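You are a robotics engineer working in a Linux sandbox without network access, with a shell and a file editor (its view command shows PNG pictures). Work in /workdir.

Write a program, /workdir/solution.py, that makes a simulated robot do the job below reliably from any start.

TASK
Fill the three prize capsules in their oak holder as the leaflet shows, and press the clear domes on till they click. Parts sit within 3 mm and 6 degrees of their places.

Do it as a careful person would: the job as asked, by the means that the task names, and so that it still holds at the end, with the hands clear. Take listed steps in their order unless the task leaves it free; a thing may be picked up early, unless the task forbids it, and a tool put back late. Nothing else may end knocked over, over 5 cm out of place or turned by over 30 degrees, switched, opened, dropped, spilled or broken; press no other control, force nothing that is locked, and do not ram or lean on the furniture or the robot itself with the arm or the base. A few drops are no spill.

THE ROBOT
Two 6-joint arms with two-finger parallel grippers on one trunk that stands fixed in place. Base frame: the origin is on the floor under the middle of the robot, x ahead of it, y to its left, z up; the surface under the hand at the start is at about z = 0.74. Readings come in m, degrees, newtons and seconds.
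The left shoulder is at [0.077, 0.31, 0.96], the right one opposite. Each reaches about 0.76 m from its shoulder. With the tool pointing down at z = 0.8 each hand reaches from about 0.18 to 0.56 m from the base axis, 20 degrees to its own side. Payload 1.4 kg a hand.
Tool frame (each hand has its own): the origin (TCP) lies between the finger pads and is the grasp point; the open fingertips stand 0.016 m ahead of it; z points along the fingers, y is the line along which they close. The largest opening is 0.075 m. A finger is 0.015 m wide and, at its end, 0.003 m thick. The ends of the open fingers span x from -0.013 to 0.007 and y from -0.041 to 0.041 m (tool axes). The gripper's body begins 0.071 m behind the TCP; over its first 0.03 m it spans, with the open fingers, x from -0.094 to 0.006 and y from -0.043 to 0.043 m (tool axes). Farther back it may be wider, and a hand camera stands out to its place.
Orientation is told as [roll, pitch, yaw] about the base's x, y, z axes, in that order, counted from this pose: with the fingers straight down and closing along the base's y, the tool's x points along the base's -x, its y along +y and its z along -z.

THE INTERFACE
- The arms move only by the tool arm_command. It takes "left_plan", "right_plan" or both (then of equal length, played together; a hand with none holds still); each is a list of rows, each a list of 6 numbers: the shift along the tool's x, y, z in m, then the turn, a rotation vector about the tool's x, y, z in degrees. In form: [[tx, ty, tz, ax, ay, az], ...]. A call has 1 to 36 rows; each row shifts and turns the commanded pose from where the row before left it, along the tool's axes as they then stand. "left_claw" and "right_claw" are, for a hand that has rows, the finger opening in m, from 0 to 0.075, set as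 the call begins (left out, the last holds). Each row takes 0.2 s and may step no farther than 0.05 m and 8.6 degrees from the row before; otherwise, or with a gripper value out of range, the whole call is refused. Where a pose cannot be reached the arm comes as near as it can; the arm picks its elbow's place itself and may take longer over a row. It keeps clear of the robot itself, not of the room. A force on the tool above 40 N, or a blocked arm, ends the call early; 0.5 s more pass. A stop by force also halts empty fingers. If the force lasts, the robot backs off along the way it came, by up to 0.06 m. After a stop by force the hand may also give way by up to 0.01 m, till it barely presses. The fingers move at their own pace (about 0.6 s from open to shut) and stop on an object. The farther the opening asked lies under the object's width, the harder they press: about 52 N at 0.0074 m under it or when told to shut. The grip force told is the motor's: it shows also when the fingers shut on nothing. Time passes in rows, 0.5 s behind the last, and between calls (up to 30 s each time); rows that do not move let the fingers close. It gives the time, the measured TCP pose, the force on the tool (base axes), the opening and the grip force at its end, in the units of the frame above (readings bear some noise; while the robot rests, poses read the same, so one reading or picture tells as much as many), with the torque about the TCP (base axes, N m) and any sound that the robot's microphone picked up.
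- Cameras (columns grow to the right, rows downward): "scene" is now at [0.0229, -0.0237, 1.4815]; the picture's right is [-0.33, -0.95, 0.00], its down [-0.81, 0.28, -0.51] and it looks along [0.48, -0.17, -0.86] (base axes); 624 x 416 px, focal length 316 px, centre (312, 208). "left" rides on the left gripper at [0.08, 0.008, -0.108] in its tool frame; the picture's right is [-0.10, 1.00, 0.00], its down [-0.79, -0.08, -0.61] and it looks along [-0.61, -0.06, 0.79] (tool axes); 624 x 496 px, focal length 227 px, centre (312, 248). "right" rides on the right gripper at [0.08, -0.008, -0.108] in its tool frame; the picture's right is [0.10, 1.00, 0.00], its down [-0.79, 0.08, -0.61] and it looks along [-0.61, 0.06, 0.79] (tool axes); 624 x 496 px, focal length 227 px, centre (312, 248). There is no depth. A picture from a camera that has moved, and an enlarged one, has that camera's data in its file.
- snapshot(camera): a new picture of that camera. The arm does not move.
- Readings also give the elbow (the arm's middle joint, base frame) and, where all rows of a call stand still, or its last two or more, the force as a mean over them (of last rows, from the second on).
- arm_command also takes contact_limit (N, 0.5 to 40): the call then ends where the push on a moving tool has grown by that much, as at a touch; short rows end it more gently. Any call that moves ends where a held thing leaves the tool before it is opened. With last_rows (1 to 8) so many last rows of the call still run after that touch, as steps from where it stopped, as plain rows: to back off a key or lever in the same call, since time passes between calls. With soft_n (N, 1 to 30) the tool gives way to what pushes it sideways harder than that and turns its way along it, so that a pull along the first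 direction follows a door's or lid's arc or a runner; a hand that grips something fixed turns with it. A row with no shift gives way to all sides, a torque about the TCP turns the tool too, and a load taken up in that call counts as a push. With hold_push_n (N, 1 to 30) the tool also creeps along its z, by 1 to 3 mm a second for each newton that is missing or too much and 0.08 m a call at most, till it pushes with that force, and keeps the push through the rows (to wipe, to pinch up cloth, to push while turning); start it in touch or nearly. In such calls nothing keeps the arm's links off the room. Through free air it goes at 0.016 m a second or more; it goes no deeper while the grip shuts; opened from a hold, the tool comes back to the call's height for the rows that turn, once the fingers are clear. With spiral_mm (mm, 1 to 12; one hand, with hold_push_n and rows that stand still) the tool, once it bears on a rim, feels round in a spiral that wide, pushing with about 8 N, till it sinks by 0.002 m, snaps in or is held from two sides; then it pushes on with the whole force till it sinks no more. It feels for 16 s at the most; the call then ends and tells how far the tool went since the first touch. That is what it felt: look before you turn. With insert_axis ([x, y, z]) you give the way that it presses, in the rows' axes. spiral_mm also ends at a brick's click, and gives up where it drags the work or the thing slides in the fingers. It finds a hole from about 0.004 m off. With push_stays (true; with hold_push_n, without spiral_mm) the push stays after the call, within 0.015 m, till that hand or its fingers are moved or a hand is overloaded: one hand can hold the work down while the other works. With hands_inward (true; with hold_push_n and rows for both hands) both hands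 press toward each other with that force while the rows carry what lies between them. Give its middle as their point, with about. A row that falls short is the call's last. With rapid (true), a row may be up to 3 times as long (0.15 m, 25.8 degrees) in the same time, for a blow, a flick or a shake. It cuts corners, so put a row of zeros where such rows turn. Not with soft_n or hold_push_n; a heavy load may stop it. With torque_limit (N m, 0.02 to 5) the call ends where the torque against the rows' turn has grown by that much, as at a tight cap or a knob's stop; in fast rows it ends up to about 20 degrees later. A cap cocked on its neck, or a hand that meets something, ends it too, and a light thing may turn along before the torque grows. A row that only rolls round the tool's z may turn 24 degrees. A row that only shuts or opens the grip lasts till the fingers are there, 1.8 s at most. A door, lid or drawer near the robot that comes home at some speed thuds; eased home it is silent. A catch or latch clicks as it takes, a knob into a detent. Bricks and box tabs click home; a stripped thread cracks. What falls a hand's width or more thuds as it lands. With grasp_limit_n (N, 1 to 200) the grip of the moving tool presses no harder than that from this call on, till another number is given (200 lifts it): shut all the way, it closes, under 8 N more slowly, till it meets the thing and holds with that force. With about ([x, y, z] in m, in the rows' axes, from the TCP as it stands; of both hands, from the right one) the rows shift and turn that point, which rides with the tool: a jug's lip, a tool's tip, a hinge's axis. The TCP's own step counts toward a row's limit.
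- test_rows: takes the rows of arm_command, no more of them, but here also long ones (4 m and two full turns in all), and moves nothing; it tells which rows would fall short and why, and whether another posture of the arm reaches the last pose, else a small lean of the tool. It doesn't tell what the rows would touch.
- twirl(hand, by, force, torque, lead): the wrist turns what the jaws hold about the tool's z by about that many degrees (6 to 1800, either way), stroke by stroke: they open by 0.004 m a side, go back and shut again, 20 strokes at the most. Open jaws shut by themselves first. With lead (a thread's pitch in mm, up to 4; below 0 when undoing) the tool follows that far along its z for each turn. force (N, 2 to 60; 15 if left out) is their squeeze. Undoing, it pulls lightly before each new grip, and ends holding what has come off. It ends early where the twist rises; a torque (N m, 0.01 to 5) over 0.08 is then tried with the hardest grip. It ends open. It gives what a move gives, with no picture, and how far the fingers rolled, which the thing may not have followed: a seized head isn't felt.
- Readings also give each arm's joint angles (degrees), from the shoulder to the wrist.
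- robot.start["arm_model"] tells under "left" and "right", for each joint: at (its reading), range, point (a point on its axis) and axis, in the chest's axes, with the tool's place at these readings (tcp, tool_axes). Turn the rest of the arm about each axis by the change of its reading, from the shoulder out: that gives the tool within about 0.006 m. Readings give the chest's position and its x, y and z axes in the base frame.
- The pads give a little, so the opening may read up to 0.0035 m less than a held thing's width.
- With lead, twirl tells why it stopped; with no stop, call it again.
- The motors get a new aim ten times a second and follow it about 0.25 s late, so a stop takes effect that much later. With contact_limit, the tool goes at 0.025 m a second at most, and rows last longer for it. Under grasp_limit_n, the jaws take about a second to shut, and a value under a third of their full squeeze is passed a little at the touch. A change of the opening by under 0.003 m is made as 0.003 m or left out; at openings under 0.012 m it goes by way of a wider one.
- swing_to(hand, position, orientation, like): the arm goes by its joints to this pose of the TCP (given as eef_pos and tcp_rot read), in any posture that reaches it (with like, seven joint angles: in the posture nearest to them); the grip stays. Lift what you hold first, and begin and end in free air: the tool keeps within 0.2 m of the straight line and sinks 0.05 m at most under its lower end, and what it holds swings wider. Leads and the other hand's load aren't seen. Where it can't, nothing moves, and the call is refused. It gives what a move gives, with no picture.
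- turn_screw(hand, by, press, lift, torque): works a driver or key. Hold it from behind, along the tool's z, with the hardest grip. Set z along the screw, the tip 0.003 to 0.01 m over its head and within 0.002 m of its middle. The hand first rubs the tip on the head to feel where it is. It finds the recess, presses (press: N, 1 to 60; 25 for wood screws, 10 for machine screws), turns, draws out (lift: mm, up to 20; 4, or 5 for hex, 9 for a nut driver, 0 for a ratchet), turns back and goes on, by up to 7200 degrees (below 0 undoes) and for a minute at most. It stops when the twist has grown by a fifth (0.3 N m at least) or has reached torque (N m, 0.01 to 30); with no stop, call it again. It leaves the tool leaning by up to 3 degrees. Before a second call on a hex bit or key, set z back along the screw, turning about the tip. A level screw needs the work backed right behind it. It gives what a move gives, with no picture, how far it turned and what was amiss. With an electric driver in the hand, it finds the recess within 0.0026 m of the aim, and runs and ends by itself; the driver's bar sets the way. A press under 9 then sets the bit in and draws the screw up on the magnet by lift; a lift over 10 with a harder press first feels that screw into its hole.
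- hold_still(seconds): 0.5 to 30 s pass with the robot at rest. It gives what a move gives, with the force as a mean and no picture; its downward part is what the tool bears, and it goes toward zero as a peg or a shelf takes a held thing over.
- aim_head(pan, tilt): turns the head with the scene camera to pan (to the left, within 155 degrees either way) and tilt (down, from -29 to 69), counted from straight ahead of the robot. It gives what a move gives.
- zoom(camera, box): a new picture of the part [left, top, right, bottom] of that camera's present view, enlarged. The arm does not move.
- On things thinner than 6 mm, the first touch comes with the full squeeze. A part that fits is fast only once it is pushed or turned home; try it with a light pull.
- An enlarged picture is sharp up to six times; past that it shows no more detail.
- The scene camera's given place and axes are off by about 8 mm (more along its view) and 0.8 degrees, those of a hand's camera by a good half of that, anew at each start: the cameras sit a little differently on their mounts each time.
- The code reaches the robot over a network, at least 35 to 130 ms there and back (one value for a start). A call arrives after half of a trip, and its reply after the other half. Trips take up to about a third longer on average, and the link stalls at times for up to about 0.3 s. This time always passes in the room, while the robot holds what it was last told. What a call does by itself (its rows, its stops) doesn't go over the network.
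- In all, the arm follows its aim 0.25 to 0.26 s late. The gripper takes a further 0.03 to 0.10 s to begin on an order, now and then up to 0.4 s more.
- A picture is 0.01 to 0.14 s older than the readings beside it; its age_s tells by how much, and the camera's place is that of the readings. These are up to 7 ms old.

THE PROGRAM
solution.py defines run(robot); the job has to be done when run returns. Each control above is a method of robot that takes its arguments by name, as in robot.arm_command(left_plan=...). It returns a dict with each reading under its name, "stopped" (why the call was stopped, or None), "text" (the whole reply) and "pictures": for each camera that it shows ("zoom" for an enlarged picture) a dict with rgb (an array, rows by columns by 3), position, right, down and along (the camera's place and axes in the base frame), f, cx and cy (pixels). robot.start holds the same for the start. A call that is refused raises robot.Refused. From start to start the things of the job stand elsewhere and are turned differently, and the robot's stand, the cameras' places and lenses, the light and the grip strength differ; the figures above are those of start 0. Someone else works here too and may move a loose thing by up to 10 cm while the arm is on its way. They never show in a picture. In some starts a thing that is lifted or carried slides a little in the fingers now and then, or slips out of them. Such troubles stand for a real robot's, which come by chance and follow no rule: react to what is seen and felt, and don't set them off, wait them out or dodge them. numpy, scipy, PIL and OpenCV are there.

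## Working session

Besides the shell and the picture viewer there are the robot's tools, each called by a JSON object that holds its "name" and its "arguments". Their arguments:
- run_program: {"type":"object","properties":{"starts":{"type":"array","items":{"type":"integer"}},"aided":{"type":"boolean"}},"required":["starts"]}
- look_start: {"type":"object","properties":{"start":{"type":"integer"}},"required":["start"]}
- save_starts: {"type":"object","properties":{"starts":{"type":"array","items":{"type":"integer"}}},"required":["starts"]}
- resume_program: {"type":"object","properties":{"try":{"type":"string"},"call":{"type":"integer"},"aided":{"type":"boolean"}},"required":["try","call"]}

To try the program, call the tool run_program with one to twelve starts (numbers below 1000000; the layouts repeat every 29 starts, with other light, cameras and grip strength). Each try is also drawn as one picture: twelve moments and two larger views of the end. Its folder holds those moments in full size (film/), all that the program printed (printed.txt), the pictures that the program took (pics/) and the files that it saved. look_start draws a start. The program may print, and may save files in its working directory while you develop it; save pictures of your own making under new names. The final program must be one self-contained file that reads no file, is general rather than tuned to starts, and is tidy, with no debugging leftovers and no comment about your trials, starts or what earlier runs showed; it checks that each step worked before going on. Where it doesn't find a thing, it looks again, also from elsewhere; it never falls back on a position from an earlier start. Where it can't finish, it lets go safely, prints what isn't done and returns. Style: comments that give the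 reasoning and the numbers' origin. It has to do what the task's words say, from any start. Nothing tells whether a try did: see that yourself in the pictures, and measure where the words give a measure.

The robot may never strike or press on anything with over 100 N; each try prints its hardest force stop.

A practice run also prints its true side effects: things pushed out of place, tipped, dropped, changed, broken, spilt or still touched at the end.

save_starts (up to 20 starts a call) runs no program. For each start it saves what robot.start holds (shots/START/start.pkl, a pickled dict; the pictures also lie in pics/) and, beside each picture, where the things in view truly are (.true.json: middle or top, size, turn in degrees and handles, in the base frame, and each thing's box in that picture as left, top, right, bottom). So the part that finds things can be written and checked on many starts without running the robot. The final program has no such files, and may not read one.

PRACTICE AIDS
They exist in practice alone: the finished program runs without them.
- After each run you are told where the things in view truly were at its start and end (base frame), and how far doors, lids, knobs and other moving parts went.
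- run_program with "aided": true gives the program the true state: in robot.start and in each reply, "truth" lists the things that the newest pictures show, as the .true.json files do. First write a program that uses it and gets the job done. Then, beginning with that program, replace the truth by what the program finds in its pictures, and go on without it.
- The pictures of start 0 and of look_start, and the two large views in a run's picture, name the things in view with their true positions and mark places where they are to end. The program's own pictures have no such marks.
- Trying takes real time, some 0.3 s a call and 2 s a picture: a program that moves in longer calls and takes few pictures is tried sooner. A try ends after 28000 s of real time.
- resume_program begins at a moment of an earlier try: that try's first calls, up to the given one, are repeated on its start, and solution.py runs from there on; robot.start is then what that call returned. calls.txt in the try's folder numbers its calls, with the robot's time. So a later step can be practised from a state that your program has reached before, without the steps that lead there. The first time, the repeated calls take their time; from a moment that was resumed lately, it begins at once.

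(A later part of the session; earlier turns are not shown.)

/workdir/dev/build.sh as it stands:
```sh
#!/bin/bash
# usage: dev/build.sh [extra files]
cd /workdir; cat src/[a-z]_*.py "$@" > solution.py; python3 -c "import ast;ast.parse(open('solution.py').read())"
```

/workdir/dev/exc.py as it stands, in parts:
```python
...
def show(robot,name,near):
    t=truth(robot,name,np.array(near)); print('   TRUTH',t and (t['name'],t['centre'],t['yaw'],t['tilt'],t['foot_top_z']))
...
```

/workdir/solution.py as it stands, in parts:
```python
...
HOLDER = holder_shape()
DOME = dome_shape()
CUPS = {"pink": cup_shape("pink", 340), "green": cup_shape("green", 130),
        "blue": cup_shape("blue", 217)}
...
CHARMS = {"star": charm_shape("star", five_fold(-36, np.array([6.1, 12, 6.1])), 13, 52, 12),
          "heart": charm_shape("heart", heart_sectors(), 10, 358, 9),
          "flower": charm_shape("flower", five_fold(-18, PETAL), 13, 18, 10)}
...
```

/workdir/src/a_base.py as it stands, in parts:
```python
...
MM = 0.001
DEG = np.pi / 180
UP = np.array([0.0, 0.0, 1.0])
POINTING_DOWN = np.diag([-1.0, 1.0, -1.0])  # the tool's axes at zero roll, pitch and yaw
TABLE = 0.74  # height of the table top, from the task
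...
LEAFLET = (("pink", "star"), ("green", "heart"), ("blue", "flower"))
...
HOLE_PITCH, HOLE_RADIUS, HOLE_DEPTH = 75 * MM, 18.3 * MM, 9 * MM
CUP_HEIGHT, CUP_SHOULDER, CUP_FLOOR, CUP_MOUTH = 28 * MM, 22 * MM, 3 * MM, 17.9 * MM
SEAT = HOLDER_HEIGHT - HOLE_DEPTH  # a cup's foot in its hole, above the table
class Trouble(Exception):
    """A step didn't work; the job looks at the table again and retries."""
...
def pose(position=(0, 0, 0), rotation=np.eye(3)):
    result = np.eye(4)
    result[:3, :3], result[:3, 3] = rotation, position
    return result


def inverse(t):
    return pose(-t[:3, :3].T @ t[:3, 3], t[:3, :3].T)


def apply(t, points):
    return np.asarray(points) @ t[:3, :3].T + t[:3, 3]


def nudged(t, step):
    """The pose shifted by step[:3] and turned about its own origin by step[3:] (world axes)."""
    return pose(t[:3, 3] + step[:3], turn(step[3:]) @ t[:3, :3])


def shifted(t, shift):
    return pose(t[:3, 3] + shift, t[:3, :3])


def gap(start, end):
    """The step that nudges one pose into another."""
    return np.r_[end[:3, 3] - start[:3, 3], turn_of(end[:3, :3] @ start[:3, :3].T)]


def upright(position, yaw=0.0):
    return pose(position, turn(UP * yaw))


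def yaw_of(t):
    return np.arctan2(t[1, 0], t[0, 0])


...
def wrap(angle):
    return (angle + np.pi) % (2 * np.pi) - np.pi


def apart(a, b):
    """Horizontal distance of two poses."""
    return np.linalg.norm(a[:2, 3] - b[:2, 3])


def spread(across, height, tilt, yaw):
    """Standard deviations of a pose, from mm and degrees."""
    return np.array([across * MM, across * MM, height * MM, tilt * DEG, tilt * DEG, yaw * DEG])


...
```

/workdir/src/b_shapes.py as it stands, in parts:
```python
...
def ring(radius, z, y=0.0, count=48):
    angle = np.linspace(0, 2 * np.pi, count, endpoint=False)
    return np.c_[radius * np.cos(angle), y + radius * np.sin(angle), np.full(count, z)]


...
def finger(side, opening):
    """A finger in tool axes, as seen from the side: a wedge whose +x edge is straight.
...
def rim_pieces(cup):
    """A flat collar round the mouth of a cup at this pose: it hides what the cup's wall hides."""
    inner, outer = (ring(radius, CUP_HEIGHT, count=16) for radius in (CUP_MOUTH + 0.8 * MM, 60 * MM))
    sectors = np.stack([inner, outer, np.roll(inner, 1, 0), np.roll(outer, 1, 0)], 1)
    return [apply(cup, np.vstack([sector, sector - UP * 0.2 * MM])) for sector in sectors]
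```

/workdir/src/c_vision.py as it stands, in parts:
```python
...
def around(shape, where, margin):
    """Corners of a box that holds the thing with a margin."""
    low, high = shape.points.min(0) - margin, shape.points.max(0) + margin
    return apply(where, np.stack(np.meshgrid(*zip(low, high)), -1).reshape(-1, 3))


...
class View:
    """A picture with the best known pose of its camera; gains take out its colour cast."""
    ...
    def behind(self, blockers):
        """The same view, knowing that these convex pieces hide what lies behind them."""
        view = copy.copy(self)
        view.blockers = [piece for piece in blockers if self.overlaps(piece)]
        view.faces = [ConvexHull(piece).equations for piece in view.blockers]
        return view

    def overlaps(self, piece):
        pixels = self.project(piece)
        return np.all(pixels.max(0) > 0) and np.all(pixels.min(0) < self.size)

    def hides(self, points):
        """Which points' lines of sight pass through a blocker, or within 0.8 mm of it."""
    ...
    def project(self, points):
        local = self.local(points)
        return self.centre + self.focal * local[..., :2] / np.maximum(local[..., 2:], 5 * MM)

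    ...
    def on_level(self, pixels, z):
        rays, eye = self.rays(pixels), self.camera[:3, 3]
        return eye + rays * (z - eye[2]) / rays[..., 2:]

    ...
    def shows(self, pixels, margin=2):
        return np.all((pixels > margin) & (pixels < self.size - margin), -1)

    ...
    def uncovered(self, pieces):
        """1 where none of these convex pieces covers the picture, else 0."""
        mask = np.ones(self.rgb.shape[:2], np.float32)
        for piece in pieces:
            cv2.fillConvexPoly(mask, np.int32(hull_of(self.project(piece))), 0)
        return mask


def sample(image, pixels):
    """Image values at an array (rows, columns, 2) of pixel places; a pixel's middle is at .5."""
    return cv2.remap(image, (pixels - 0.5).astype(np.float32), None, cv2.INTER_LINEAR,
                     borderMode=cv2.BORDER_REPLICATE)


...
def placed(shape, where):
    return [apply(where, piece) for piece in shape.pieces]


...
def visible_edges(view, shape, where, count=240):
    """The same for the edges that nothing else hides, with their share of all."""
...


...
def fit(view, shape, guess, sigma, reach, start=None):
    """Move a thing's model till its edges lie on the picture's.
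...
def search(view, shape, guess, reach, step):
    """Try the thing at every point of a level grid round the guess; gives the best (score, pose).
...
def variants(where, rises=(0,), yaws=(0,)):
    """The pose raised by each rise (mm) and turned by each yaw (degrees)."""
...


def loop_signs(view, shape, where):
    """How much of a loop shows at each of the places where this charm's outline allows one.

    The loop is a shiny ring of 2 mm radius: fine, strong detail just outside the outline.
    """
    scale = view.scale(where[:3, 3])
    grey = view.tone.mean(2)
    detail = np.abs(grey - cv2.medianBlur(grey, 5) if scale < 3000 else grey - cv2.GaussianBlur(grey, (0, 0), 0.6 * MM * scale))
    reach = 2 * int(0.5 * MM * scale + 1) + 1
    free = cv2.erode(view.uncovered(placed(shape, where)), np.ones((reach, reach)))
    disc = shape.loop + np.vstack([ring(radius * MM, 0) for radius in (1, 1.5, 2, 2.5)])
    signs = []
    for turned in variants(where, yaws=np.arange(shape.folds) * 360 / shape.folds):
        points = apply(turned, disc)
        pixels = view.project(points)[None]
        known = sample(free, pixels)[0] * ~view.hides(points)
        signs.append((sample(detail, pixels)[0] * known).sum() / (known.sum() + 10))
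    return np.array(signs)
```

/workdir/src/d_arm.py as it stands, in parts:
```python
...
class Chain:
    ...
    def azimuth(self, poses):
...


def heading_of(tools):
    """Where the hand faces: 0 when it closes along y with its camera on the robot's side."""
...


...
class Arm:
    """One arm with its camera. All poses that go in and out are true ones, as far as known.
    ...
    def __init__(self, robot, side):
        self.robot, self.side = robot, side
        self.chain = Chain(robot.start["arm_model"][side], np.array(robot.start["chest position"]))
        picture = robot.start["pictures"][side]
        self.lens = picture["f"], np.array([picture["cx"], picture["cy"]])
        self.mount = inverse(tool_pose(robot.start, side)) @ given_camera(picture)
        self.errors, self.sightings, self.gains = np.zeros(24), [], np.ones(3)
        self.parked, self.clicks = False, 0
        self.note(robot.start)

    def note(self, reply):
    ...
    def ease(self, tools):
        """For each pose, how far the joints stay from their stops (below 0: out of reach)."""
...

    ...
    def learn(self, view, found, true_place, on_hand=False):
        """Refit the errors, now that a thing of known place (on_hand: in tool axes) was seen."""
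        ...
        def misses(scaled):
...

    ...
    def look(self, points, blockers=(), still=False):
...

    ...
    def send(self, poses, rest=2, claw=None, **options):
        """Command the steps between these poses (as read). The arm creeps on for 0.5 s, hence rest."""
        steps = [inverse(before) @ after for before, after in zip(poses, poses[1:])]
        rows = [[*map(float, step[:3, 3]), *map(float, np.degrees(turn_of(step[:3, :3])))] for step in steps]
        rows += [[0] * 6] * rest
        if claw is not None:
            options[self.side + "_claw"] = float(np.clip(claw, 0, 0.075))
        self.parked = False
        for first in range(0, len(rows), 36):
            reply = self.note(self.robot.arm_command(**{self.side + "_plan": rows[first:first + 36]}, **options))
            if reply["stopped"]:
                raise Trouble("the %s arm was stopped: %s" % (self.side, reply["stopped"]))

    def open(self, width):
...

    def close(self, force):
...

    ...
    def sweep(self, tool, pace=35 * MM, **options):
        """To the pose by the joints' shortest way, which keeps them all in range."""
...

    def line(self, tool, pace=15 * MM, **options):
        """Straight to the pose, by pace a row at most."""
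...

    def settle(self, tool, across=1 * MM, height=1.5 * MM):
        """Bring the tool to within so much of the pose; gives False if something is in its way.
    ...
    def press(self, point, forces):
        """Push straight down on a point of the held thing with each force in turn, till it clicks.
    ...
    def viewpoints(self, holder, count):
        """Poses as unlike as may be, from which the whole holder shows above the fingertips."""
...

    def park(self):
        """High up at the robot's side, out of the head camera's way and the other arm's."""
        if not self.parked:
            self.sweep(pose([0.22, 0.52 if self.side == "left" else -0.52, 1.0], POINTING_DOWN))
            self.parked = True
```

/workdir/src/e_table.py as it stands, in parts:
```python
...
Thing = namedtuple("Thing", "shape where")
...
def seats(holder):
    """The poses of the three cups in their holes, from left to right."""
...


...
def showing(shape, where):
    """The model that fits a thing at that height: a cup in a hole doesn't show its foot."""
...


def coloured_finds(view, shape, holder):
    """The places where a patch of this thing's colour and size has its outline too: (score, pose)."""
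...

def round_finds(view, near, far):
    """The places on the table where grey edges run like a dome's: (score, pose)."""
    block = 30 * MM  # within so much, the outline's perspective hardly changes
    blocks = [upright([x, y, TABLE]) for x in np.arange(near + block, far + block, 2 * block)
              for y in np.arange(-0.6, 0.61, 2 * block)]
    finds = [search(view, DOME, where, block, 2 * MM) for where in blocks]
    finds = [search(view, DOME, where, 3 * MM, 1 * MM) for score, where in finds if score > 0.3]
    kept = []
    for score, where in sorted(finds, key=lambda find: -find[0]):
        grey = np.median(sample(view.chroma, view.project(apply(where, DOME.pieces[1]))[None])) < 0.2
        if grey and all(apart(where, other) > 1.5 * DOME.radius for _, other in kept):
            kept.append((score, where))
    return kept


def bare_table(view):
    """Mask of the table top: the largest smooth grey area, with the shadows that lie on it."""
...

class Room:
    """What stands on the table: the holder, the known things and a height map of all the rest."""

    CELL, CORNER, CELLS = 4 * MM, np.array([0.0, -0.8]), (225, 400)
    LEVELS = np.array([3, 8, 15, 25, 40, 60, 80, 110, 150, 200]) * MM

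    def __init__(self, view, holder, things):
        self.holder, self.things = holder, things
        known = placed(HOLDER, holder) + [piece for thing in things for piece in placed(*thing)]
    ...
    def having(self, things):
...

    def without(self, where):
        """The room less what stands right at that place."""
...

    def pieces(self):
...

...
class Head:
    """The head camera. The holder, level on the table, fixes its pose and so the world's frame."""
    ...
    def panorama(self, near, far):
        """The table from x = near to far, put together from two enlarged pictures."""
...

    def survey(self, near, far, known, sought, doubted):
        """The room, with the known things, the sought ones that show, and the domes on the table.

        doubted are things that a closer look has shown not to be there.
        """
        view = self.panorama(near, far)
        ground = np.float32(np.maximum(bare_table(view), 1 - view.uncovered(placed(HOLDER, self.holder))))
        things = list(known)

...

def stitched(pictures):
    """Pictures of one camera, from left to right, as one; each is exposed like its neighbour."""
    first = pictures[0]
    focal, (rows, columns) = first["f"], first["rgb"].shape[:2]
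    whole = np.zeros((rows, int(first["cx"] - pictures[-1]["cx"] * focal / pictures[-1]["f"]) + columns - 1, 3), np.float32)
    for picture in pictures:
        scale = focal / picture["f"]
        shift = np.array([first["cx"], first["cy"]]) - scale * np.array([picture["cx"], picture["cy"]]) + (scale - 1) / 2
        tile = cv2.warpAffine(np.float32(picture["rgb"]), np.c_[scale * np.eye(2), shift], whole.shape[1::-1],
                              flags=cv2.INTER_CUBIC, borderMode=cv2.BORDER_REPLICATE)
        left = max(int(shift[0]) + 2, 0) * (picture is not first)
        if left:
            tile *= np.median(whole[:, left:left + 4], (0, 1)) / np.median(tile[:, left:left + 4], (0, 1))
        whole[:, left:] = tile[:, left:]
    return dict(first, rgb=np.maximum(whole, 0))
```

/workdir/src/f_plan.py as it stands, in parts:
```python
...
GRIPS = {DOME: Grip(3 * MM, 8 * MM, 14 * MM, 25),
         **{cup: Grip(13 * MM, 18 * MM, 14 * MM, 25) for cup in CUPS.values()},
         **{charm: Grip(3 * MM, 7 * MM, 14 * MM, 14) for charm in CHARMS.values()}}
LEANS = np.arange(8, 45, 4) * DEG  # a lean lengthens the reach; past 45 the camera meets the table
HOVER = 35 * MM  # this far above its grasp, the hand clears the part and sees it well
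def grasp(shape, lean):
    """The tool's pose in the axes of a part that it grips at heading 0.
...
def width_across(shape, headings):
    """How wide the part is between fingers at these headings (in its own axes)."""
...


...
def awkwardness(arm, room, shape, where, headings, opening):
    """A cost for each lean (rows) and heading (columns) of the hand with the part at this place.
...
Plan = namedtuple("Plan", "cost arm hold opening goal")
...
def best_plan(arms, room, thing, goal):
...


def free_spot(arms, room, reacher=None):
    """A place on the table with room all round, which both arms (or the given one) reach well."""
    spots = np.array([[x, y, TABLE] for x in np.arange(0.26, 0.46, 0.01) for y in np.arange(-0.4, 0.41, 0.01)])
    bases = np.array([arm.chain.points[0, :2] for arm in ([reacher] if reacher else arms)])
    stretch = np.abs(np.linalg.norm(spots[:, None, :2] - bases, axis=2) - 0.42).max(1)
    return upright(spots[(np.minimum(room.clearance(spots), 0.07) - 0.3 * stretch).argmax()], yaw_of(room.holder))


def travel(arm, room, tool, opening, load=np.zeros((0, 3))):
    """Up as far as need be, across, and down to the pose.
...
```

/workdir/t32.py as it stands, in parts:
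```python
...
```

View /workdir/tmp/m.png

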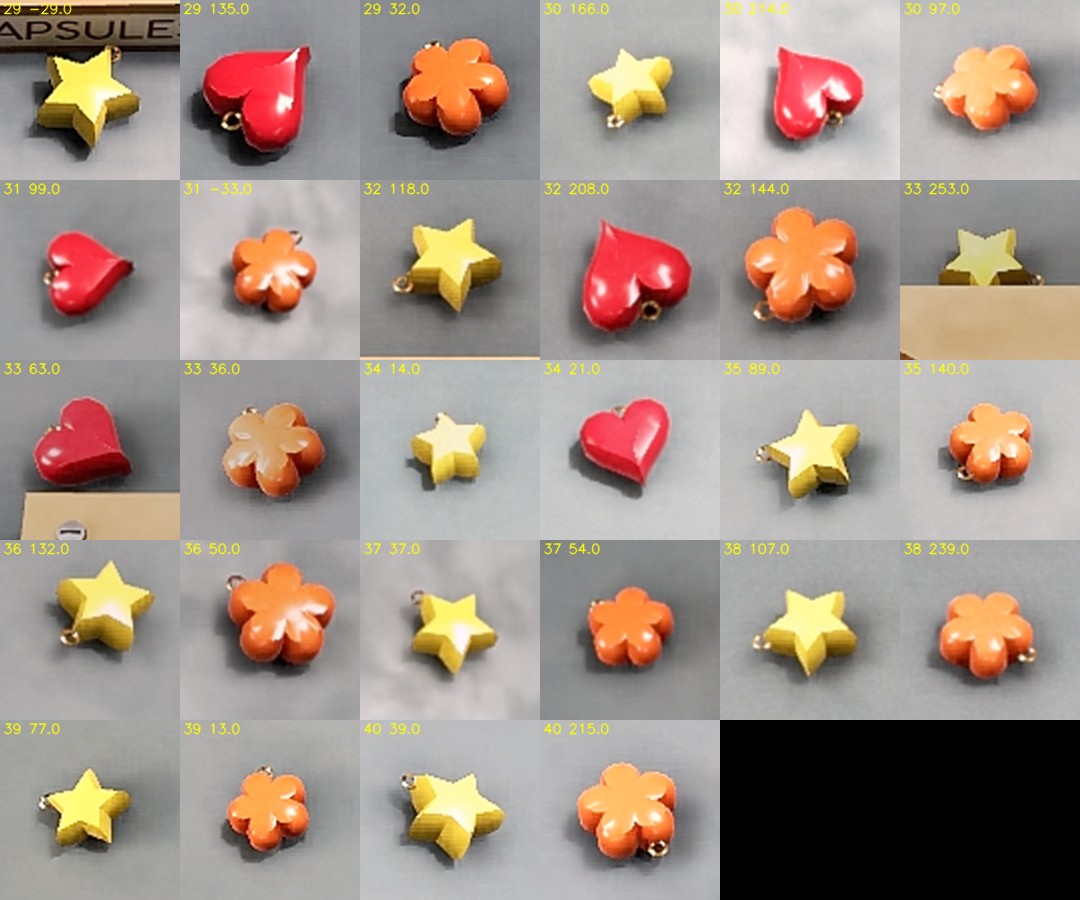

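```bash
cd /workdir && python3 - <<'E'
import re
p='src/c_vision.py'; s=open(p).read()
i=s.index('def loop_signs')
s=s[:i]+'''def loop_signs(view, shape, where):
    """For each way round that this charm's outline allows, what speaks for it (below 0: against).

    The loop is a shiny ring of 2 mm radius: fine, strong detail just outside the outline.
    A place that is out of sight counts neither way.
    """
    scale = view.scale(where[:3, 3])
    grey = cv2.GaussianBlur(view.tone.mean(2), (0, 0), 0.1 * MM * scale)
    detail = np.abs(grey - cv2.medianBlur(np.uint8(grey * 15), 2 * int(MM * scale) + 1) / np.float32(15))
    margin = 2 * int(0.5 * MM * scale + 1) + 1
    free = cv2.erode(view.uncovered(placed(shape, where)), np.ones((margin, margin)))
    disc = shape.loop + np.vstack([ring(radius * MM, 0) for radius in (1, 1.5, 2, 2.5)])
    signs = []
    for turned in variants(where, yaws=np.arange(shape.folds) * 360 / shape.folds):
        points = apply(turned, disc)
        pixels = view.project(points)[None]
        signs.append(np.mean((sample(detail, pixels)[0] - 0.3) * sample(free, pixels)[0] * ~view.hides(points)))
    return np.array(signs)


'''
open(p,'w').write(s)

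p='src/d_arm.py'; s=open(p).read()
i=s.index('    def park(self):')
s=s[:i]+'''    def park(self):
        """Straight up, then to the robot's side, out of the head camera's way and the other arm's."""
        if not self.parked:
            above = np.array(variants(self.tool, range(20, int((TABLE + 0.15 - self.tool[2, 3]) / MM), 20)))
            if len(above) and self.ease(above)[0] > 0:
                self.line(above[self.ease(above) > 0][-1], pace=25 * MM, rest=0)
            self.sweep(pose([0.22, 0.52 if self.side == "left" else -0.52, 1.0], POINTING_DOWN))
            self.parked = True


'''
open(p,'w').write(s)

p='src/e_table.py'; s=open(p).read()
i=s.index('    def survey(self, near'); j=s.index('def stitched')
s=s[:i].rstrip()+'\n\n\n'+s[j:]
i=s.index('class Room:')
s=s[:i]+'''def things_in(view, holder, known, doubted):
    """The known things and those that show besides: cups, charms, domes on the table, the tube.

    doubted are things that a closer look has shown not to be there.
    """
    ground = np.float32(np.maximum(bare_table(view), 1 - view.uncovered(placed(HOLDER, holder))))
    things = list(known)

    def credit(shape, score, where):
        """The leaflets show the same things; the real ones have the table all round them."""
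        surround = view.project(apply(where, ring(shape.radius + 12 * MM, shape.height / 2)))
        share = sample(ground, surround[None]).mean()
        taken = things + [thing for thing in doubted if thing.shape is shape]
        free = all(apart(where, other) > max(shape.radius, taker.radius) for taker, other in taken)
        return score * min(1, share / 0.8) * free

    hidden = view.behind(view.blockers + placed(HOLDER, holder))
    for shape in (*CUPS.values(), *CHARMS.values()):
        if all(thing.shape is not shape for thing in things):
            finds = [(credit(shape, *find), find[1]) for find in coloured_finds(hidden, shape, holder)]
            score, where = max(finds, key=lambda find: find[0], default=(0, None))
            if score > 0.3:
                things.append(Thing(shape, where))
    hidden = view.behind(hidden.blockers + [piece for thing in things for piece in placed(*thing)])
    for score, where in round_finds(hidden):
        # A collar 76 mm up shows where a dome's middle would.
        foot = view.on_level(view.project(where[:3, 3] + UP * 12 * MM), TABLE + 76 * MM) - UP * 76 * MM
        tube_score, tube = search(hidden, TUBE, upright(foot), 8 * MM, 1 * MM)
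        if tube_score > max(0.6, score - 0.1):
            things.append(Thing(TUBE, tube))
        elif credit(DOME, score, where) > 0.5 and sum(thing.shape is DOME for thing in things) < 3:
            things.append(Thing(DOME, where))
    return things


'''+s[i:]
s=s.replace('def round_finds(view, near, far):','def round_finds(view):').replace('''    blocks = [upright([x, y, TABLE]) for x in np.arange(near + block, far + block, 2 * block)
              for y in np.arange(-0.6, 0.61, 2 * block)]
    finds = [search(view, DOME, where, block, 2 * MM) for where in blocks]''','''    blocks = np.array([[x, y, TABLE] for x in np.arange(0.18, 0.8, 2 * block) for y in np.arange(-0.6, 0.61, 2 * block)])
    finds = [search(view, DOME, upright(middle), block, 2 * MM) for middle in blocks[view.shows(view.project(blocks), -20)]]''')
open(p,'w').write(s)
E
cat > src/g_job.py <<'E'
# ---------------------------------------------------------------- handling

def level(where):
    return upright(where[:3, 3], yaw_of(where))


def sight(view, shape, where, reach, height=1.5, tilt=0.5):
    """Fit a thing that is expected within reach of this pose; height and tilt are in doubt by so much."""
    turns = (-8, 0, 8) if shape in CHARMS.values() else (0,)
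    guesses = variants(where, (-1.5 * height, 0, 1.5 * height), turns)
    return hunt(view, shape, guesses, spread(reach / MM, height, tilt, max(turns) + 0.1), reach, 1 * MM)


def in_hand(arm, shape, hold, view):
    """The tool's pose in the axes of the part that it holds, which may have slid since the grasp.

    The fit is made in axes whose y is the fingers' line: flat pads fix the part along that line
    and leave it free to slide and to swivel round it.
    """
    facing = upright([0, 0, 0], heading_of(hold))
    frame = arm.tool @ inverse(hold) @ facing
    view = view.seen_from(frame)
    charm = shape in CHARMS.values()
    guesses = [nudged(guess, [0, 0, 0, 0, pitch * DEG, 0]) for pitch in (-10, 0, 10)
               for guess in variants(inverse(facing), (-6, -3, 0, 3), (-8, 0, 8) if charm else (0,))]
    sigma = np.r_[np.array([4, 1 if charm else 0.4, 4]) * MM, np.array([1, 6, 8 if charm else 0.1]) * DEG]
    found = hunt(view, shape.lifted if shape is DOME else shape, guesses, sigma, 6 * MM, 1 * MM)
    if found.support < 0.45:
        raise Trouble("the %s isn't in the hand as it should be" % shape.name)
    return inverse(frame @ found.where) @ arm.tool


def check_grip(arm, shape, hold):
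    """The pads give, so the opening may read up to 3.5 mm less than the part's width."""
    if not -4.5 * MM < arm.width - width_across(shape, np.array([heading_of(hold)]))[0] < 3 * MM:
        raise Trouble("the fingers are %.0f mm apart, which isn't the %s" % (arm.width / MM, shape.name))


def lower(arm, tool, ready, across):
    """Down to the pose, lined up to within across at the height ready above it; False if blocked."""
    above = shifted(tool, UP * ready)
    arm.line(above, pace=8 * MM)
    if not arm.settle(above, across, 2 * MM):
        return False
    arm.line(tool, pace=5 * MM)
    return arm.settle(tool, 1.5 * MM, 1.2 * MM)


def release(arm, opening):
    arm.open(opening)
    arm.line(shifted(arm.tool, UP * HOVER), pace=10 * MM)


def dipped(goal, hold, opening):
    """The tool's pose that holds a charm over its goal, as deep in the cup as the fingers fit."""
    tool = goal @ hold
    tips = [finger(side, opening)[0] for side in (1, -1)]
    edges = apply(tool, np.vstack([np.linspace(tip[:4], tip[4:], 50).reshape(-1, 3) for tip in tips]))
    too_wide = np.linalg.norm(edges[:, :2] - goal[:2, 3], axis=1) > CUP_MOUTH - 1 * MM
    rim = goal[2, 3] - CUP_FLOOR + CUP_HEIGHT
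    return shifted(tool, UP * (rim + 1 * MM - edges[too_wide, 2].min()))


# ---------------------------------------------------------------- the job

class Job:
    """Every step looks first and acts on what it sees, so it can be repeated till it is done."""

    TRIES = 7
    DIRECT = 5  # a plan that costs more is worth a stop on the way, to change grip or hands

    def __init__(self, robot):
        self.robot, self.head = robot, Head(robot)
        self.arms = [Arm(robot, side) for side in ("left", "right")]
        self.fitted, self.misses, self.room = [], [], None

    # ---- looking

    def park(self, but=None):
        for arm in self.arms:
            if arm is not but:
                arm.park()

    def face_holder(self):
        self.park()
        if not any(self.head.aim(pan, tilt) for pan, tilt in ((0, 58), (0, 52), (12, 60), (-12, 60))):
            raise Trouble("the holder doesn't show")
        return True

    def doubted(self):
        """What the head has taken for a part twice over where the hand then saw none."""
        return [miss for miss in self.misses
                if sum(other.shape is miss.shape and apart(other.where, miss.where) < 8 * MM for other in self.misses) > 1]

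    def survey(self, near=0.24, far=0.73):
        self.park()
        view = self.head.panorama(near, far)
        self.room = Room(view, self.head.holder, things_in(view, self.head.holder, self.fitted, self.doubted()))

    def loose(self, shape=None):
        return [thing for thing in self.room.things[len(self.fitted):] if thing.shape in GRIPS and shape in (None, thing.shape)]

    def find(self, shape):
        """The loose parts of this kind; if the head shows none, it looks wider, and then the hands do."""
        self.survey()
        if not self.loose(shape):
            self.survey(0.12, 0.8)
        for arm in self.arms:
            for tool in arm.viewpoints(self.room.holder, 2):
                if not self.loose(shape):
                    self.park(but=arm)
                    arm.sweep(tool, claw=0.075)
                    view = arm.look(apply(arm.camera, [[-2, -2, 1], [2, 2, 1]]))
                    self.room.things = things_in(view, self.room.holder, self.room.things, self.doubted())
        if not self.loose(shape):
            raise Trouble("no %s shows" % shape.name)
        self.park()
        return [self.close_up(thing) for thing in self.loose(shape)]

    def close_up(self, thing):
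        """A charm as the head's sharpest picture shows it, with its loop; other parts as they are."""
        shape, where = thing
        if shape not in CHARMS.values():
            return thing
        view = self.head.look(around(shape, where, 20 * MM)).behind(self.room.without(where).pieces())
        guesses = variants(where, yaws=np.arange(0, 360 / shape.folds, 12))
        where = level(hunt(view, shape, guesses, spread(5, 0.3, 0.3, 15), 5 * MM, 1 * MM).where)
        self.signs = loop_signs(view, shape, where)
        way = self.signs.argmax()
        self.signs = np.roll(self.signs, -way)
        return Thing(shape, variants(where, yaws=[way * 360 / shape.folds])[0])

    def see_holder(self, arm, load=()):
        """Where the holder is for this arm just now, backlash and all; it also betters the calibration."""
        holder = self.room.holder
        view = arm.look(around(HOLDER, holder, 5 * MM), self.room.pieces()[1:] + list(load), still=True)
        found = hunt(view, HOLDER, variants(holder, (-2, 0, 2)), spread(3, 2, 0.5, 0.7), 4 * MM, 1 * MM)
        if found.support < 0.65:
            return holder
        seen = inverse(view.camera) @ found.where
        arm.learn(view, found, holder)
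        return arm.camera @ seen

    # ---- taking and putting

    def reach_for(self, thing, plan):
        """Bring the open hand over the thing; gives where the hand's camera shows it."""
        shape, where = thing
        arm, others = plan.arm, self.room.without(where)
        self.park(but=arm)
        travel(arm, self.room, shifted(where @ plan.hold, UP * HOVER), plan.opening)
        blockers = others.pieces()[where[2, 3] > TABLE + 5 * MM:]  # the holder hides nothing that is on it
        view = arm.look(around(shape, where, 16 * MM), blockers)
        found = sight(view, showing(shape, where), where, 14 * MM)
        if visible_edges(view, shape, where)[-1] < 0.25:
            return where  # what hides it is the holder, and near that the head is right within a millimetre
        if found.support < 0.5:
            self.misses.append(thing)
            raise Trouble("the %s isn't where the head saw it" % shape.name)
        if shape in CHARMS.values() and (self.signs + loop_signs(view, shape, found.where)).argmax():
            self.way = (self.signs + loop_signs(view, shape, found.where)).argmax()
        return level(found.where)

    def grip(self, shape, where, plan, force):
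        arm = plan.arm
        if not lower(arm, where @ plan.hold, shape.height - GRIPS[shape].tip + 3 * MM, 1.5 * MM):
            raise Trouble("something is in the fingers' way at the %s" % shape.name)
        arm.close(force)
        check_grip(arm, shape, plan.hold)

    def carry(self, thing, plan, put):
        """Take the thing and have it put; if that fails with the thing in hand, it goes back on the table."""
        shape, arm = thing.shape, plan.arm
        self.way = 0
        where = self.reach_for(thing, plan)
        if self.way:
            other = upright([0, 0, 0], self.way * 2 * np.pi / shape.folds)
            where, plan = where @ other, plan._replace(hold=inverse(other) @ plan.hold, goal=plan.goal @ other)
        self.grip(shape, where, plan, GRIPS[shape].force)
        self.room = self.room.without(thing.where)
        try:
            arm.line(shifted(arm.tool, UP * HOVER), pace=10 * MM)
            put(shape, plan)
        except (Trouble, self.robot.Refused):
            arm.note(self.robot.hold_still(seconds=1))
            if arm.gripping and arm.width > 8 * MM:
                spot = upright(free_spot([arm], self.room)[:3, 3])
                facing = arm.chain.azimuth(spot) - heading_of(plan.hold)
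                self.set_down(shape, plan._replace(goal=upright(spot[:3, 3], facing)), careful=False)
            raise

    def bring(self, shape, plan, rise=HOVER):
        """Carry the held part to just above its goal; gives the hold as it is now."""
        arm = plan.arm
        load = apply(inverse(plan.hold), shape.points[::7])
        travel(arm, self.room, shifted(plan.goal @ plan.hold, UP * rise), arm.width, load)
        check_grip(arm, shape, plan.hold)
        return self.held(arm, shape, plan.hold)

    def held(self, arm, shape, hold):
        return in_hand(arm, shape, hold, arm.look(around(shape, arm.tool @ inverse(hold), 10 * MM)))

    def set_down(self, shape, plan, careful=True):
        arm = plan.arm
        try:
            hold = self.bring(shape, plan)
        except Trouble:
            if careful:
                raise
            hold = plan.hold
        lower(arm, plan.goal @ hold, 8 * MM, 3 * MM)
        release(arm, plan.opening)

    def relay(self, thing, goal):
        """The plan that takes the thing to a free spot, and the dearer of the two legs' costs."""
        others = self.room.without(thing.where)
        spot = free_spot(self.arms, others)
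        first = best_plan(self.arms, self.room, thing, spot)
        second = best_plan(self.arms, others, Thing(thing.shape, first.goal), goal)
        return first, max(first.cost, second.cost)

    def deliver(self, things, goal, put):
        """Take one of these things to the goal, or else half way; gives whether it got there."""
        plans = [best_plan(self.arms, self.room, thing, goal) for thing in things]
        thing, plan = min(zip(things, plans), key=lambda pair: pair[1].cost)
        if plan.cost > self.DIRECT:
            first, cost = self.relay(thing, goal)
            if cost < plan.cost - 1:
                self.carry(thing, first, self.set_down)
                return False
        if plan.cost > 40:
            raise Trouble("no hand gets at the %s" % thing.shape.name)
        self.carry(thing, plan, put)
        return True

    # ---- step 0: calibration, and parts that the filled holder would shield

    def calibrate(self, arm):
        self.survey()
        arm.calibrate(self.room)
        return True

    def clear_shielded(self):
        self.survey()
        spot = free_spot(self.arms, self.room)
        for thing in self.loose():
            done = [(CUPS["pink"], 0), (DOME, CUP_SHOULDER)][:1 + (thing.shape is DOME)]
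            later = self.room.having(self.room.things + [Thing(shape, shifted(seat, UP * rise))
                                                         for seat in seats(self.room.holder) for shape, rise in done])
            now, then = (best_plan(self.arms, room, thing, spot) for room in (self.room, later))
            if then.cost > max(self.DIRECT, now.cost + 2):
                self.carry(self.close_up(thing), now, self.set_down)
                return False
        return True

    # ---- step 1: the cups

    def fit_cup(self, cup, seat):
        if not self.in_place(cup.seated, seat):
            if not (self.deliver(self.find(cup), seat, self.put_cup) and self.in_place(cup.seated, seat)):
                return False
        self.fitted.append(Thing(cup, seat))
        return True

    def in_place(self, shape, where):
        """Whether the head shows the thing right there; a cup on its hole's rim would look 5 mm off."""
        self.park()
        view = self.head.look(around(shape, where, 20 * MM))
        found = sight(view, shape, where, 6 * MM, height=0.2)
        coloured = not shape.colour or search(view, shape, found.where, 0, 1 * MM)[0] > 0.35
        return found.support > 0.6 and apart(found.where, where) < 2 * MM and coloured

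    def put_cup(self, cup, plan):
        arm = plan.arm
        hold = self.bring(cup, plan)
        for _ in range(3):
            holder = self.see_holder(arm, placed(cup, arm.tool @ inverse(hold)))
            tool = holder @ inverse(self.room.holder) @ plan.goal @ hold
            if lower(arm, tool, HOLE_DEPTH + 3 * MM, 0.6 * MM):
                return release(arm, plan.opening - 4 * MM)
            arm.line(shifted(tool, UP * 25 * MM))
            hold = self.held(arm, cup, hold)
        raise Trouble("the %s doesn't go into its hole" % cup.name)

    # ---- step 2: the charms

    def fit_charm(self, charm, seat):
        goal = shifted(seat, UP * CUP_FLOOR)
        where = self.charm_in_cup(charm, seat)
        if where is None:
            self.deliver(self.find(charm), goal, self.put_charm)
            return False
        error = wrap(yaw_of(goal) - yaw_of(where))
        if abs(error) > 2.5 * DEG:
            self.turn_cup(seat, error)
            return False
        self.fitted.append(Thing(charm, where))
        return True

    def charm_in_cup(self, charm, seat):
        """The charm's pose in the cup, or None; the head looks in steeply enough to see most of it."""
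        self.park()
        view = self.head.look(around(CUPS["pink"], seat, 10 * MM)).behind(rim_pieces(seat))
        goal = upright(seat[:3, 3] + UP * CUP_FLOOR, self.dropped.get(charm, 0))
        guesses = variants(goal, yaws=np.arange(-180, 180, 12 * charm.folds) / charm.folds)
        found = hunt(view, charm, guesses, spread(4, 0.5, 0.5, 15), 6 * MM, 1 * MM, keep=6)
        if found.support < 0.5 or search(view, charm, found.where, 0, 1 * MM)[0] < 0.2:
            return None
        self.dropped[charm] = yaw_of(found.where)
        return found.where

    def cup_at(self, seat):
        return next(thing.shape for thing in self.fitted if apart(thing.where, seat) < 5 * MM)

    def see_cup(self, arm, goal, load, view=None):
        """The shift from where the cup under the goal is expected to where the hand sees it."""
        seat = upright([*goal[:2, 3], TABLE + SEAT])
        cup = self.cup_at(seat).seated
        view = view or arm.look(around(cup, seat, 8 * MM), still=True)
        found = sight(view.behind(view.blockers + load), cup, seat, 4 * MM, height=0.7)
        if found.support < 0.5:
            raise Trouble("the %s doesn't show in its hole" % cup.name)
        return found.where[:3, 3] - seat[:3, 3]

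    def put_charm(self, charm, plan):
        arm = plan.arm
        hold = self.bring(charm, plan, rise=CUP_HEIGHT + 15 * MM)
        self.see_holder(arm, placed(charm, arm.tool @ inverse(hold)))
        goal = shifted(plan.goal, self.see_cup(arm, plan.goal, placed(charm, arm.tool @ inverse(hold))))
        opening = arm.width + 3.5 * MM  # the least change that the fingers make
        tool = dipped(goal, hold, opening)
        if not (lower(arm, tool, 7 * MM, 0.7 * MM) and arm.settle(tool, 0.6 * MM)):
            raise Trouble("the %s doesn't go into its cup" % charm.name)
        self.dropped[charm] = yaw_of(goal)
        release(arm, opening)

    def turn_cup(self, seat, angle):
        """Fingers that fit round a charm don't fit into the cup, but the cup turns in its hole."""
        cup = self.cup_at(seat)
        self.survey()
        plan, angle = turning_plan(self.arms, self.room, Thing(cup, seat), angle)
        arm = plan.arm
        where = self.reach_for(Thing(cup, seat), plan)
        self.grip(cup, where, plan, 12)
        hold = inverse(where) @ arm.tool
        for share in np.linspace(0, 1, int(abs(angle) / (12 * DEG)) + 2)[1:]:
            arm.line(where @ upright([0, 0, 0], angle * share) @ hold)
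        for charm, yaw in self.dropped.items():
            self.dropped[charm] = yaw + angle * all(thing.shape is not charm for thing in self.fitted)
        release(arm, plan.opening)

    # ---- step 3: the domes

    def fit_dome(self, seat):
        goal = shifted(seat, UP * CUP_SHOULDER)
        if not self.in_place(DOME, goal):
            self.deliver(self.find(DOME), goal, self.put_dome)
            return False
        self.survey()
        dome = Thing(DOME, goal)
        plan = best_plan(self.arms, self.room, dome, goal)
        arm = plan.arm
        clicks = arm.clicks
        self.room.things.append(dome)
        where = self.reach_for(dome, plan)
        self.grip(DOME, shifted(where, UP * 2 * MM), plan, 40)
        try:
            arm.press(where[:3, 3], (6, 12, 16, 19, 22, 25, 28, 32))
        except Trouble:
            if arm.clicks == clicks:
                raise
        release(arm, plan.opening)
        if arm.clicks > clicks:
            self.fitted.append(dome)
        return arm.clicks > clicks

    def put_dome(self, dome, plan):
        """Held, a dome jams on the spigot's edge; let go just above it, it slides on by itself."""
        arm = plan.arm
        hold = self.bring(dome, plan)
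        self.see_holder(arm, placed(dome, arm.tool @ inverse(hold)))
        near = shifted(plan.goal @ hold, UP * 14 * MM)
        arm.line(near, pace=8 * MM)
        arm.settle(near, 1.5 * MM, 2 * MM)
        view = arm.look(np.vstack([around(dome, arm.tool @ inverse(hold), 4 * MM), around(dome, shifted(plan.goal, -UP * 10 * MM), 4 * MM)]))
        hold = in_hand(arm, dome, hold, view)
        goal = shifted(plan.goal, self.see_cup(arm, plan.goal, [], view))
        tool = shifted(goal @ hold, UP * 8.5 * MM)
        arm.line(tool, pace=4 * MM)
        if not arm.settle(tool, 0.4 * MM, 1.2 * MM):
            raise Trouble("the dome doesn't get over its cup")
        release(arm, plan.opening - 4 * MM)

    # ---- all steps

    def steps(self):
        """The steps in the leaflet's order, as (what it brings about, method, arguments)."""
        yield "the holder found", self.face_holder, ()
        for arm in self.arms:
            yield "the %s arm calibrated" % arm.side, self.calibrate, (arm,)
        yield "all parts within reach", self.clear_shielded, ()
        places = list(zip(LEAFLET, seats(self.head.holder)))
        for (colour, _), seat in places:
            yield "the %s cup in its hole" % colour, self.fit_cup, (CUPS[colour], seat)
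        for (colour, charm), seat in places:
            yield "the %s in the %s cup" % (charm, colour), self.fit_charm, (CHARMS[charm], seat)
        for (colour, _), seat in places:
            yield "a dome clicked on the %s cup" % colour, self.fit_dome, (seat,)

    def achieve(self, step, arguments):
        for _ in range(self.TRIES):
            try:
                if step(*arguments):
                    return True
            except (Trouble, self.robot.Refused) as trouble:
                print("Trying again:", trouble)
                self.let_go()
        return False

    def let_go(self):
        """Whatever the fingers are still shut on stands on something, or is gone."""
        for arm in self.arms:
            if arm.gripping:
                arm.open(max(arm.width, 20 * MM) + 10 * MM)


def run(robot):
    job = Job(robot)
    job.dropped = {}
    for aim, step, arguments in job.steps():
        if not job.achieve(step, arguments):
            print("Not done: %s, and what comes after it." % aim)
            break
    else:
        print("Done: three capsules are filled and clicked shut.")
    job.park()
E
python3 - <<'E'
p='/workdir/src/f_plan.py'; s=open(p).read()
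s=s.replace('''def free_spot(arms, room, reacher=None):
    """A place on the table with room all round, which both arms (or the given one) reach well."""''','''def turning_plan(arms, room, thing, angle):
    """The least awkward way to turn a cup where it stands, and by how much of the angle."""
    angle = np.clip(angle, -75 * DEG, 75 * DEG)
    opening, plans = 2 * thing.shape.radius + GRIPS[thing.shape].spare - 4 * MM, []
    for arm in arms:
        fan = arm.chain.azimuth(thing.where) + np.arange(-80, 81, 10) * DEG - angle / 2
        costs = np.max([awkwardness(arm, room, *thing, fan + angle * share, opening) for share in (0, 0.5, 1)], 0)
        lean, first = np.unravel_index(costs.argmin(), costs.shape)
        hold = upright([0, 0, 0], fan[first] - yaw_of(thing.where)) @ grasp(thing.shape, LEANS[lean])
        plans.append(Plan(costs.min(), arm, hold, opening, thing.where))
    plan = min(plans, key=lambda plan: plan.cost)
    return (plan, angle) if plan.cost < 6 or abs(angle) < 20 * DEG else turning_plan(arms, room, thing, 0.6 * angle)


def free_spot(arms, room):
    """A place on the table with room all round, which these arms reach well."""''').replace("for arm in ([reacher] if reacher else arms)]","for arm in arms]")
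open(p,'w').write(s)
p='/workdir/src/d_arm.py'; s=open(p).read()
s=s.replace("self.parked, self.clicks = False, 0","self.parked, self.gripping, self.clicks = False, False, 0")
s=s.replace('''            options[self.side + "_claw"] = float(np.clip(claw, 0, 0.075))
''','''            options[self.side + "_claw"], self.gripping = float(min(claw, 0.075)), claw == 0
''')
open(p,'w').write(s)
p='/workdir/src/c_vision.py'; s=open(p).read()
s=s.replace('''    def overlaps(self, piece):''','''    def seen_from(self, frame):
        """The same view, told in the axes of that frame."""
        view = copy.copy(self)
        view.camera = inverse(frame) @ self.camera
        return view.behind([apply(inverse(frame), piece) for piece in self.blockers])

    def overlaps(self, piece):''')
open(p,'w').write(s)
E
cat > dev/log.py <<'E'


# ======================= DEV LOGGING (not in the final program)
import pickle, time, inspect
U = np.array([MM] * 3 + [DEG] * 3)
np.set_printoptions(linewidth=200, suppress=True, precision=1)
LOG = []; STATE = {}
_view_init = View.__init__
def _vi(self, picture, camera, gains=(1, 1, 1)):
    _view_init(self, picture, camera, gains); self.picture, self.gains = picture, gains
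View.__init__ = _vi
def _name(shape):
    for k, v in CUPS.items():
        if shape is v: return "CUPS['%s']" % k
        if shape is v.seated: return "CUPS['%s'].seated" % k
    for k, v in CHARMS.items():
        if shape is v: return "CHARMS['%s']" % k
    return {id(DOME): 'DOME', id(DOME.lifted): 'DOME.lifted', id(HOLDER): 'HOLDER'}.get(id(shape), shape.name)
_hunt = hunt
def hunt(view, shape, guesses, sigma, reach, step, keep=4):
    f = _hunt(view, shape, guesses, sigma, reach, step, keep)
    who = '/'.join(fr.function for fr in inspect.stack(0)[1:4][::-1]); mid = guesses[len(guesses) // 2]
    print('   [%d] %s %s sup %.2f vis %.2f off' % (len(LOG), who, shape.name, f.support, f.visible), gap(mid, f.where) / U, 'at', f.where[:3, 3] / MM, 'yaw %.1f' % (yaw_of(f.where) / DEG))
    pic = dict(view.picture); pic['rgb'] = cv2.imencode('.png', np.uint8(pic['rgb']))[1]
    LOG.append(dict(who=who, shape=_name(shape), pic=pic, camera=view.camera, gains=view.gains, blockers=view.blockers, guesses=guesses, sigma=sigma, reach=reach, step=step, keep=keep, fit=tuple(f), truth=STATE.get('truth'), call=STATE['calls']))
    return f
_loop_signs = loop_signs
def loop_signs(*a):
    s = _loop_signs(*a); print('   loop', np.round(s * 100)); return s
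class Spy:
    def __init__(self, robot): self.r = robot; self.Refused = robot.Refused; self.start = robot.start; STATE['calls'] = 0
    def __getattr__(self, name):
        def call(**k):
            r = getattr(self.r, name)(**k); STATE['calls'] += 1; STATE['t'] = r.get('t', STATE.get('t'))
            if r.get('truth'): STATE['truth'] = r['truth']
            extra = [l for l in r.get('text', '').split('\n') if l.startswith(('heard', 'stopped'))]
            if r.get('stopped') or extra: print('   !! call', STATE['calls'], name, r.get('stopped'), extra)
            return r
        return call
def _trace(owner, name, show=lambda *a, **k: '', after=lambda r, *a, **k: ''):
    f = getattr(owner, name) if owner else globals()[name]
    def g(*a, **k):
        text = show(*a, **k)
        if text: print('%s %s  (call %d, t %.0f, cpu %.0f)' % (name, text, STATE['calls'], STATE.get('t') or 0, time.process_time()))
        n = STATE['calls']; r = f(*a, **k); STATE['n'] = STATE['calls'] - n
        text = after(r, *a, **k)
        if text: print('  ', name, '->', text)
        return r
    setattr(owner, name, g) if owner else globals().__setitem__(name, g)
def _plan(p): return '%s cost %.1f lean %.0f goal %s yaw %.0f' % (p.arm.side, p.cost, np.degrees(np.arccos(-p.hold[2, 2])), p.goal[:2, 3] / MM, yaw_of(p.goal) / DEG)
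def _truth(shape, where):
    T = [t for t in STATE.get('truth') or [] if shape.name.split()[-1] in t['name']]
    if not T: return ''
    t = min(T, key=lambda t: np.linalg.norm(np.array(t['centre'][:2]) - where[:2, 3])); return 'TRUTH %s yaw %.0f tilt %s' % (t['centre'], t['yaw'] + 90, t['tilt'])
_trace(Job, 'achieve', lambda j, s, a: '== ' + s.__name__ + ' ' + ' '.join(getattr(x, 'name', '') for x in a))
_trace(Job, 'carry', lambda j, t, p, put: '%s at %s %s %s' % (t.shape.name, t.where[:3, 3] / MM, put.__name__, _plan(p)))
_trace(Job, 'turn_cup', lambda j, s, a: '%.1f' % (a / DEG))
_trace(Job, 'survey', after=lambda r, j, *a: ' '.join('%s(%d,%d)' % (t.shape.name.split()[0], *(t.where[:2, 3] / MM)) for t in j.room.things[len(j.fitted):]))
_trace(Job, 'charm_in_cup', after=lambda r, j, c, s: 'none' if r is None else 'off %s yaw %.1f ' % (gap(s, r)[:2] / MM, wrap(yaw_of(r) - yaw_of(s)) / DEG) + _truth(c, s) + ' cup ' + _truth(CUPS['pink'], s))
_trace(Job, 'in_place', after=lambda r, j, c, s: '%s ' % r + _truth(c, s) + ' cup ' + _truth(CUPS['pink'], s))
_trace(Job, 'close_up', after=lambda r, j, t: r.shape in CHARMS.values() and 'yaw %.1f ' % (yaw_of(r.where) / DEG) + _truth(*r))
_trace(Arm, 'settle', after=lambda r, a, t, *x: '%s n %d miss %s F %s' % (r, STATE['n'], gap(a.tool, t) / U, a.reply[a.side + '_force']))
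_trace(Arm, 'close', after=lambda r, a, f: 'width %.1f' % (a.width / MM))
_trace(Arm, 'press', after=lambda r, a, *x: 'n %d clicks %d' % (STATE['n'], a.clicks))
_run = run
def run(robot):
    try: _run(Spy(robot))
    finally:
        print('END calls', STATE['calls'], 't', STATE.get('t'), 'cpu %.0f' % time.process_time()); pickle.dump(LOG, open('log.pkl', 'wb'))
E
dev/build.sh dev/log.py; python3 t32.py | grep -v heart
```

```text
29 star 0.91 1.0 [-1.83  1.02 -0.46] [ 0.18 -0.09 -0.1  -0.04 -0.12] 
29 flower 0.89 1.0 [ 0.74 -1.3  -0.96] [-0.   -0.11 -0.07 -0.02 -0.15] 
30 star 0.98 1.0 [ 1.09 -1.    0.52] [ 0.09 -0.1  -0.12 -0.06 -0.13] 
30 flower 0.93 1.0 [0.92 0.14 0.31] [-0.05 -0.15 -0.02 -0.18 -0.07] WRONG
31 flower 0.65 1.0 [-1.11 -0.6  -0.67] [-0.01 -0.12 -0.16 -0.11 -0.18] 
32 star 0.97 1.0 [ 1.69 -0.22 -0.07] [ 0.2  -0.04 -0.11 -0.08 -0.1 ] 
32 flower 0.86 1.0 [ 0.98  1.21 -0.03] [ 0.28 -0.09 -0.16 -0.11 -0.1 ] 
33 star 0.99 0.55 [ 0.22  0.91 -0.09] [ 0.01 -0.1  -0.07 -0.    0.  ] 
33 flower 0.84 1.0 [-0.23 -0.84  0.57] [-0.01 -0.13 -0.08 -0.02 -0.14] 
34 star 0.94 1.0 [-0.01 -0.12 -0.6 ] [ 0.   -0.13 -0.09 -0.12 -0.14] 
35 star 0.92 1.0 [-1.4  -1.6  -0.34] [ 0.03 -0.14 -0.13 -0.14 -0.11] 
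35 flower 0.91 1.0 [ 1.9  -0.9   0.59] [ 0.17 -0.06 -0.16 -0.04 -0.14] 
36 star 0.96 1.0 [ 6.43 -4.51  0.62] [ 0.16 -0.09 -0.1  -0.04 -0.11] 
36 flower 0.96 1.0 [ 3.42 -2.97 -0.35] [ 0.17 -0.11 -0.06 -0.17 -0.06] 
37 star 0.96 1.0 [-0.29 -0.62  0.3 ] [-0.06 -0.13 -0.12 -0.13 -0.11] 
37 flower 0.98 1.0 [ 0.55  0.02 -0.62] [-0.03 -0.17 -0.06 -0.13 -0.12] 
38 star 0.96 1.0 [-0.24 -0.61 -0.65] [-0.   -0.07 -0.13 -0.14 -0.11] 
38 flower 0.91 1.0 [-1.4   1.13 -0.93] [-0.02 -0.15 -0.03 -0.17 -0.06] 
39 star 0.99 1.0 [-0.31  0.39 -0.18] [ 0.11 -0.13 -0.07 -0.13 -0.1 ] 
39 flower 0.86 1.0 [-0.35 -0.12 -0.4 ] [ 0.03 -0.12 -0.15 -0.07 -0.16] 
40 star 0.92 1.0 [-1.32 -0.17  0.45] [ 0.23 -0.06 -0.07 -0.09 -0.01] 
40 flower 0.89 1.0 [-0.42 -0.01  0.57] [ 0.03 -0.16 -0.04 -0.07 -0.13] 
```

```bash
cd /workdir && sed -i 's/(sample(detail, pixels)\[0\] - 0.3)/(sample(detail, pixels)[0] - 0.15)/' src/c_vision.py && dev/build.sh dev/log.py; python3 t32.py | grep -v heart | cut -d']' -f2-
```

```text
 [ 0.24 -0.02 -0.04 -0.01 -0.05] 
 [ 0.01 -0.05 -0.03 -0.01 -0.06] 
 [ 0.15 -0.04 -0.04 -0.02 -0.06] 
 [ 0.01 -0.06 -0.01 -0.07 -0.03] 
 [ 0.06 -0.05 -0.07 -0.05 -0.07] 
 [ 0.27 -0.01 -0.04 -0.03 -0.04] 
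 [ 0.36 -0.03 -0.07 -0.04 -0.04] 
 [ 0.02 -0.04 -0.03 -0.    0.  ] 
 [-0.   -0.06 -0.03 -0.01 -0.06] 
 [ 0.03 -0.06 -0.03 -0.05 -0.06] 
 [ 0.1  -0.06 -0.04 -0.06 -0.05] 
 [ 0.23 -0.02 -0.07 -0.02 -0.06] 
 [ 0.2  -0.04 -0.04 -0.02 -0.05] 
 [ 0.23 -0.04 -0.01 -0.07 -0.02] 
 [ 0.01 -0.05 -0.05 -0.05 -0.04] 
 [-0.   -0.07 -0.02 -0.06 -0.05] 
 [ 0.07 -0.02 -0.06 -0.06 -0.04] 
 [ 0.04 -0.06 -0.01 -0.06 -0.02] 
 [ 0.18 -0.05 -0.02 -0.05 -0.04] 
 [ 0.08 -0.05 -0.06 -0.02 -0.07] 
 [ 0.28 -0.02 -0.03 -0.04 -0.  ] 
 [ 0.05 -0.07 -0.02 -0.03 -0.05] 
```

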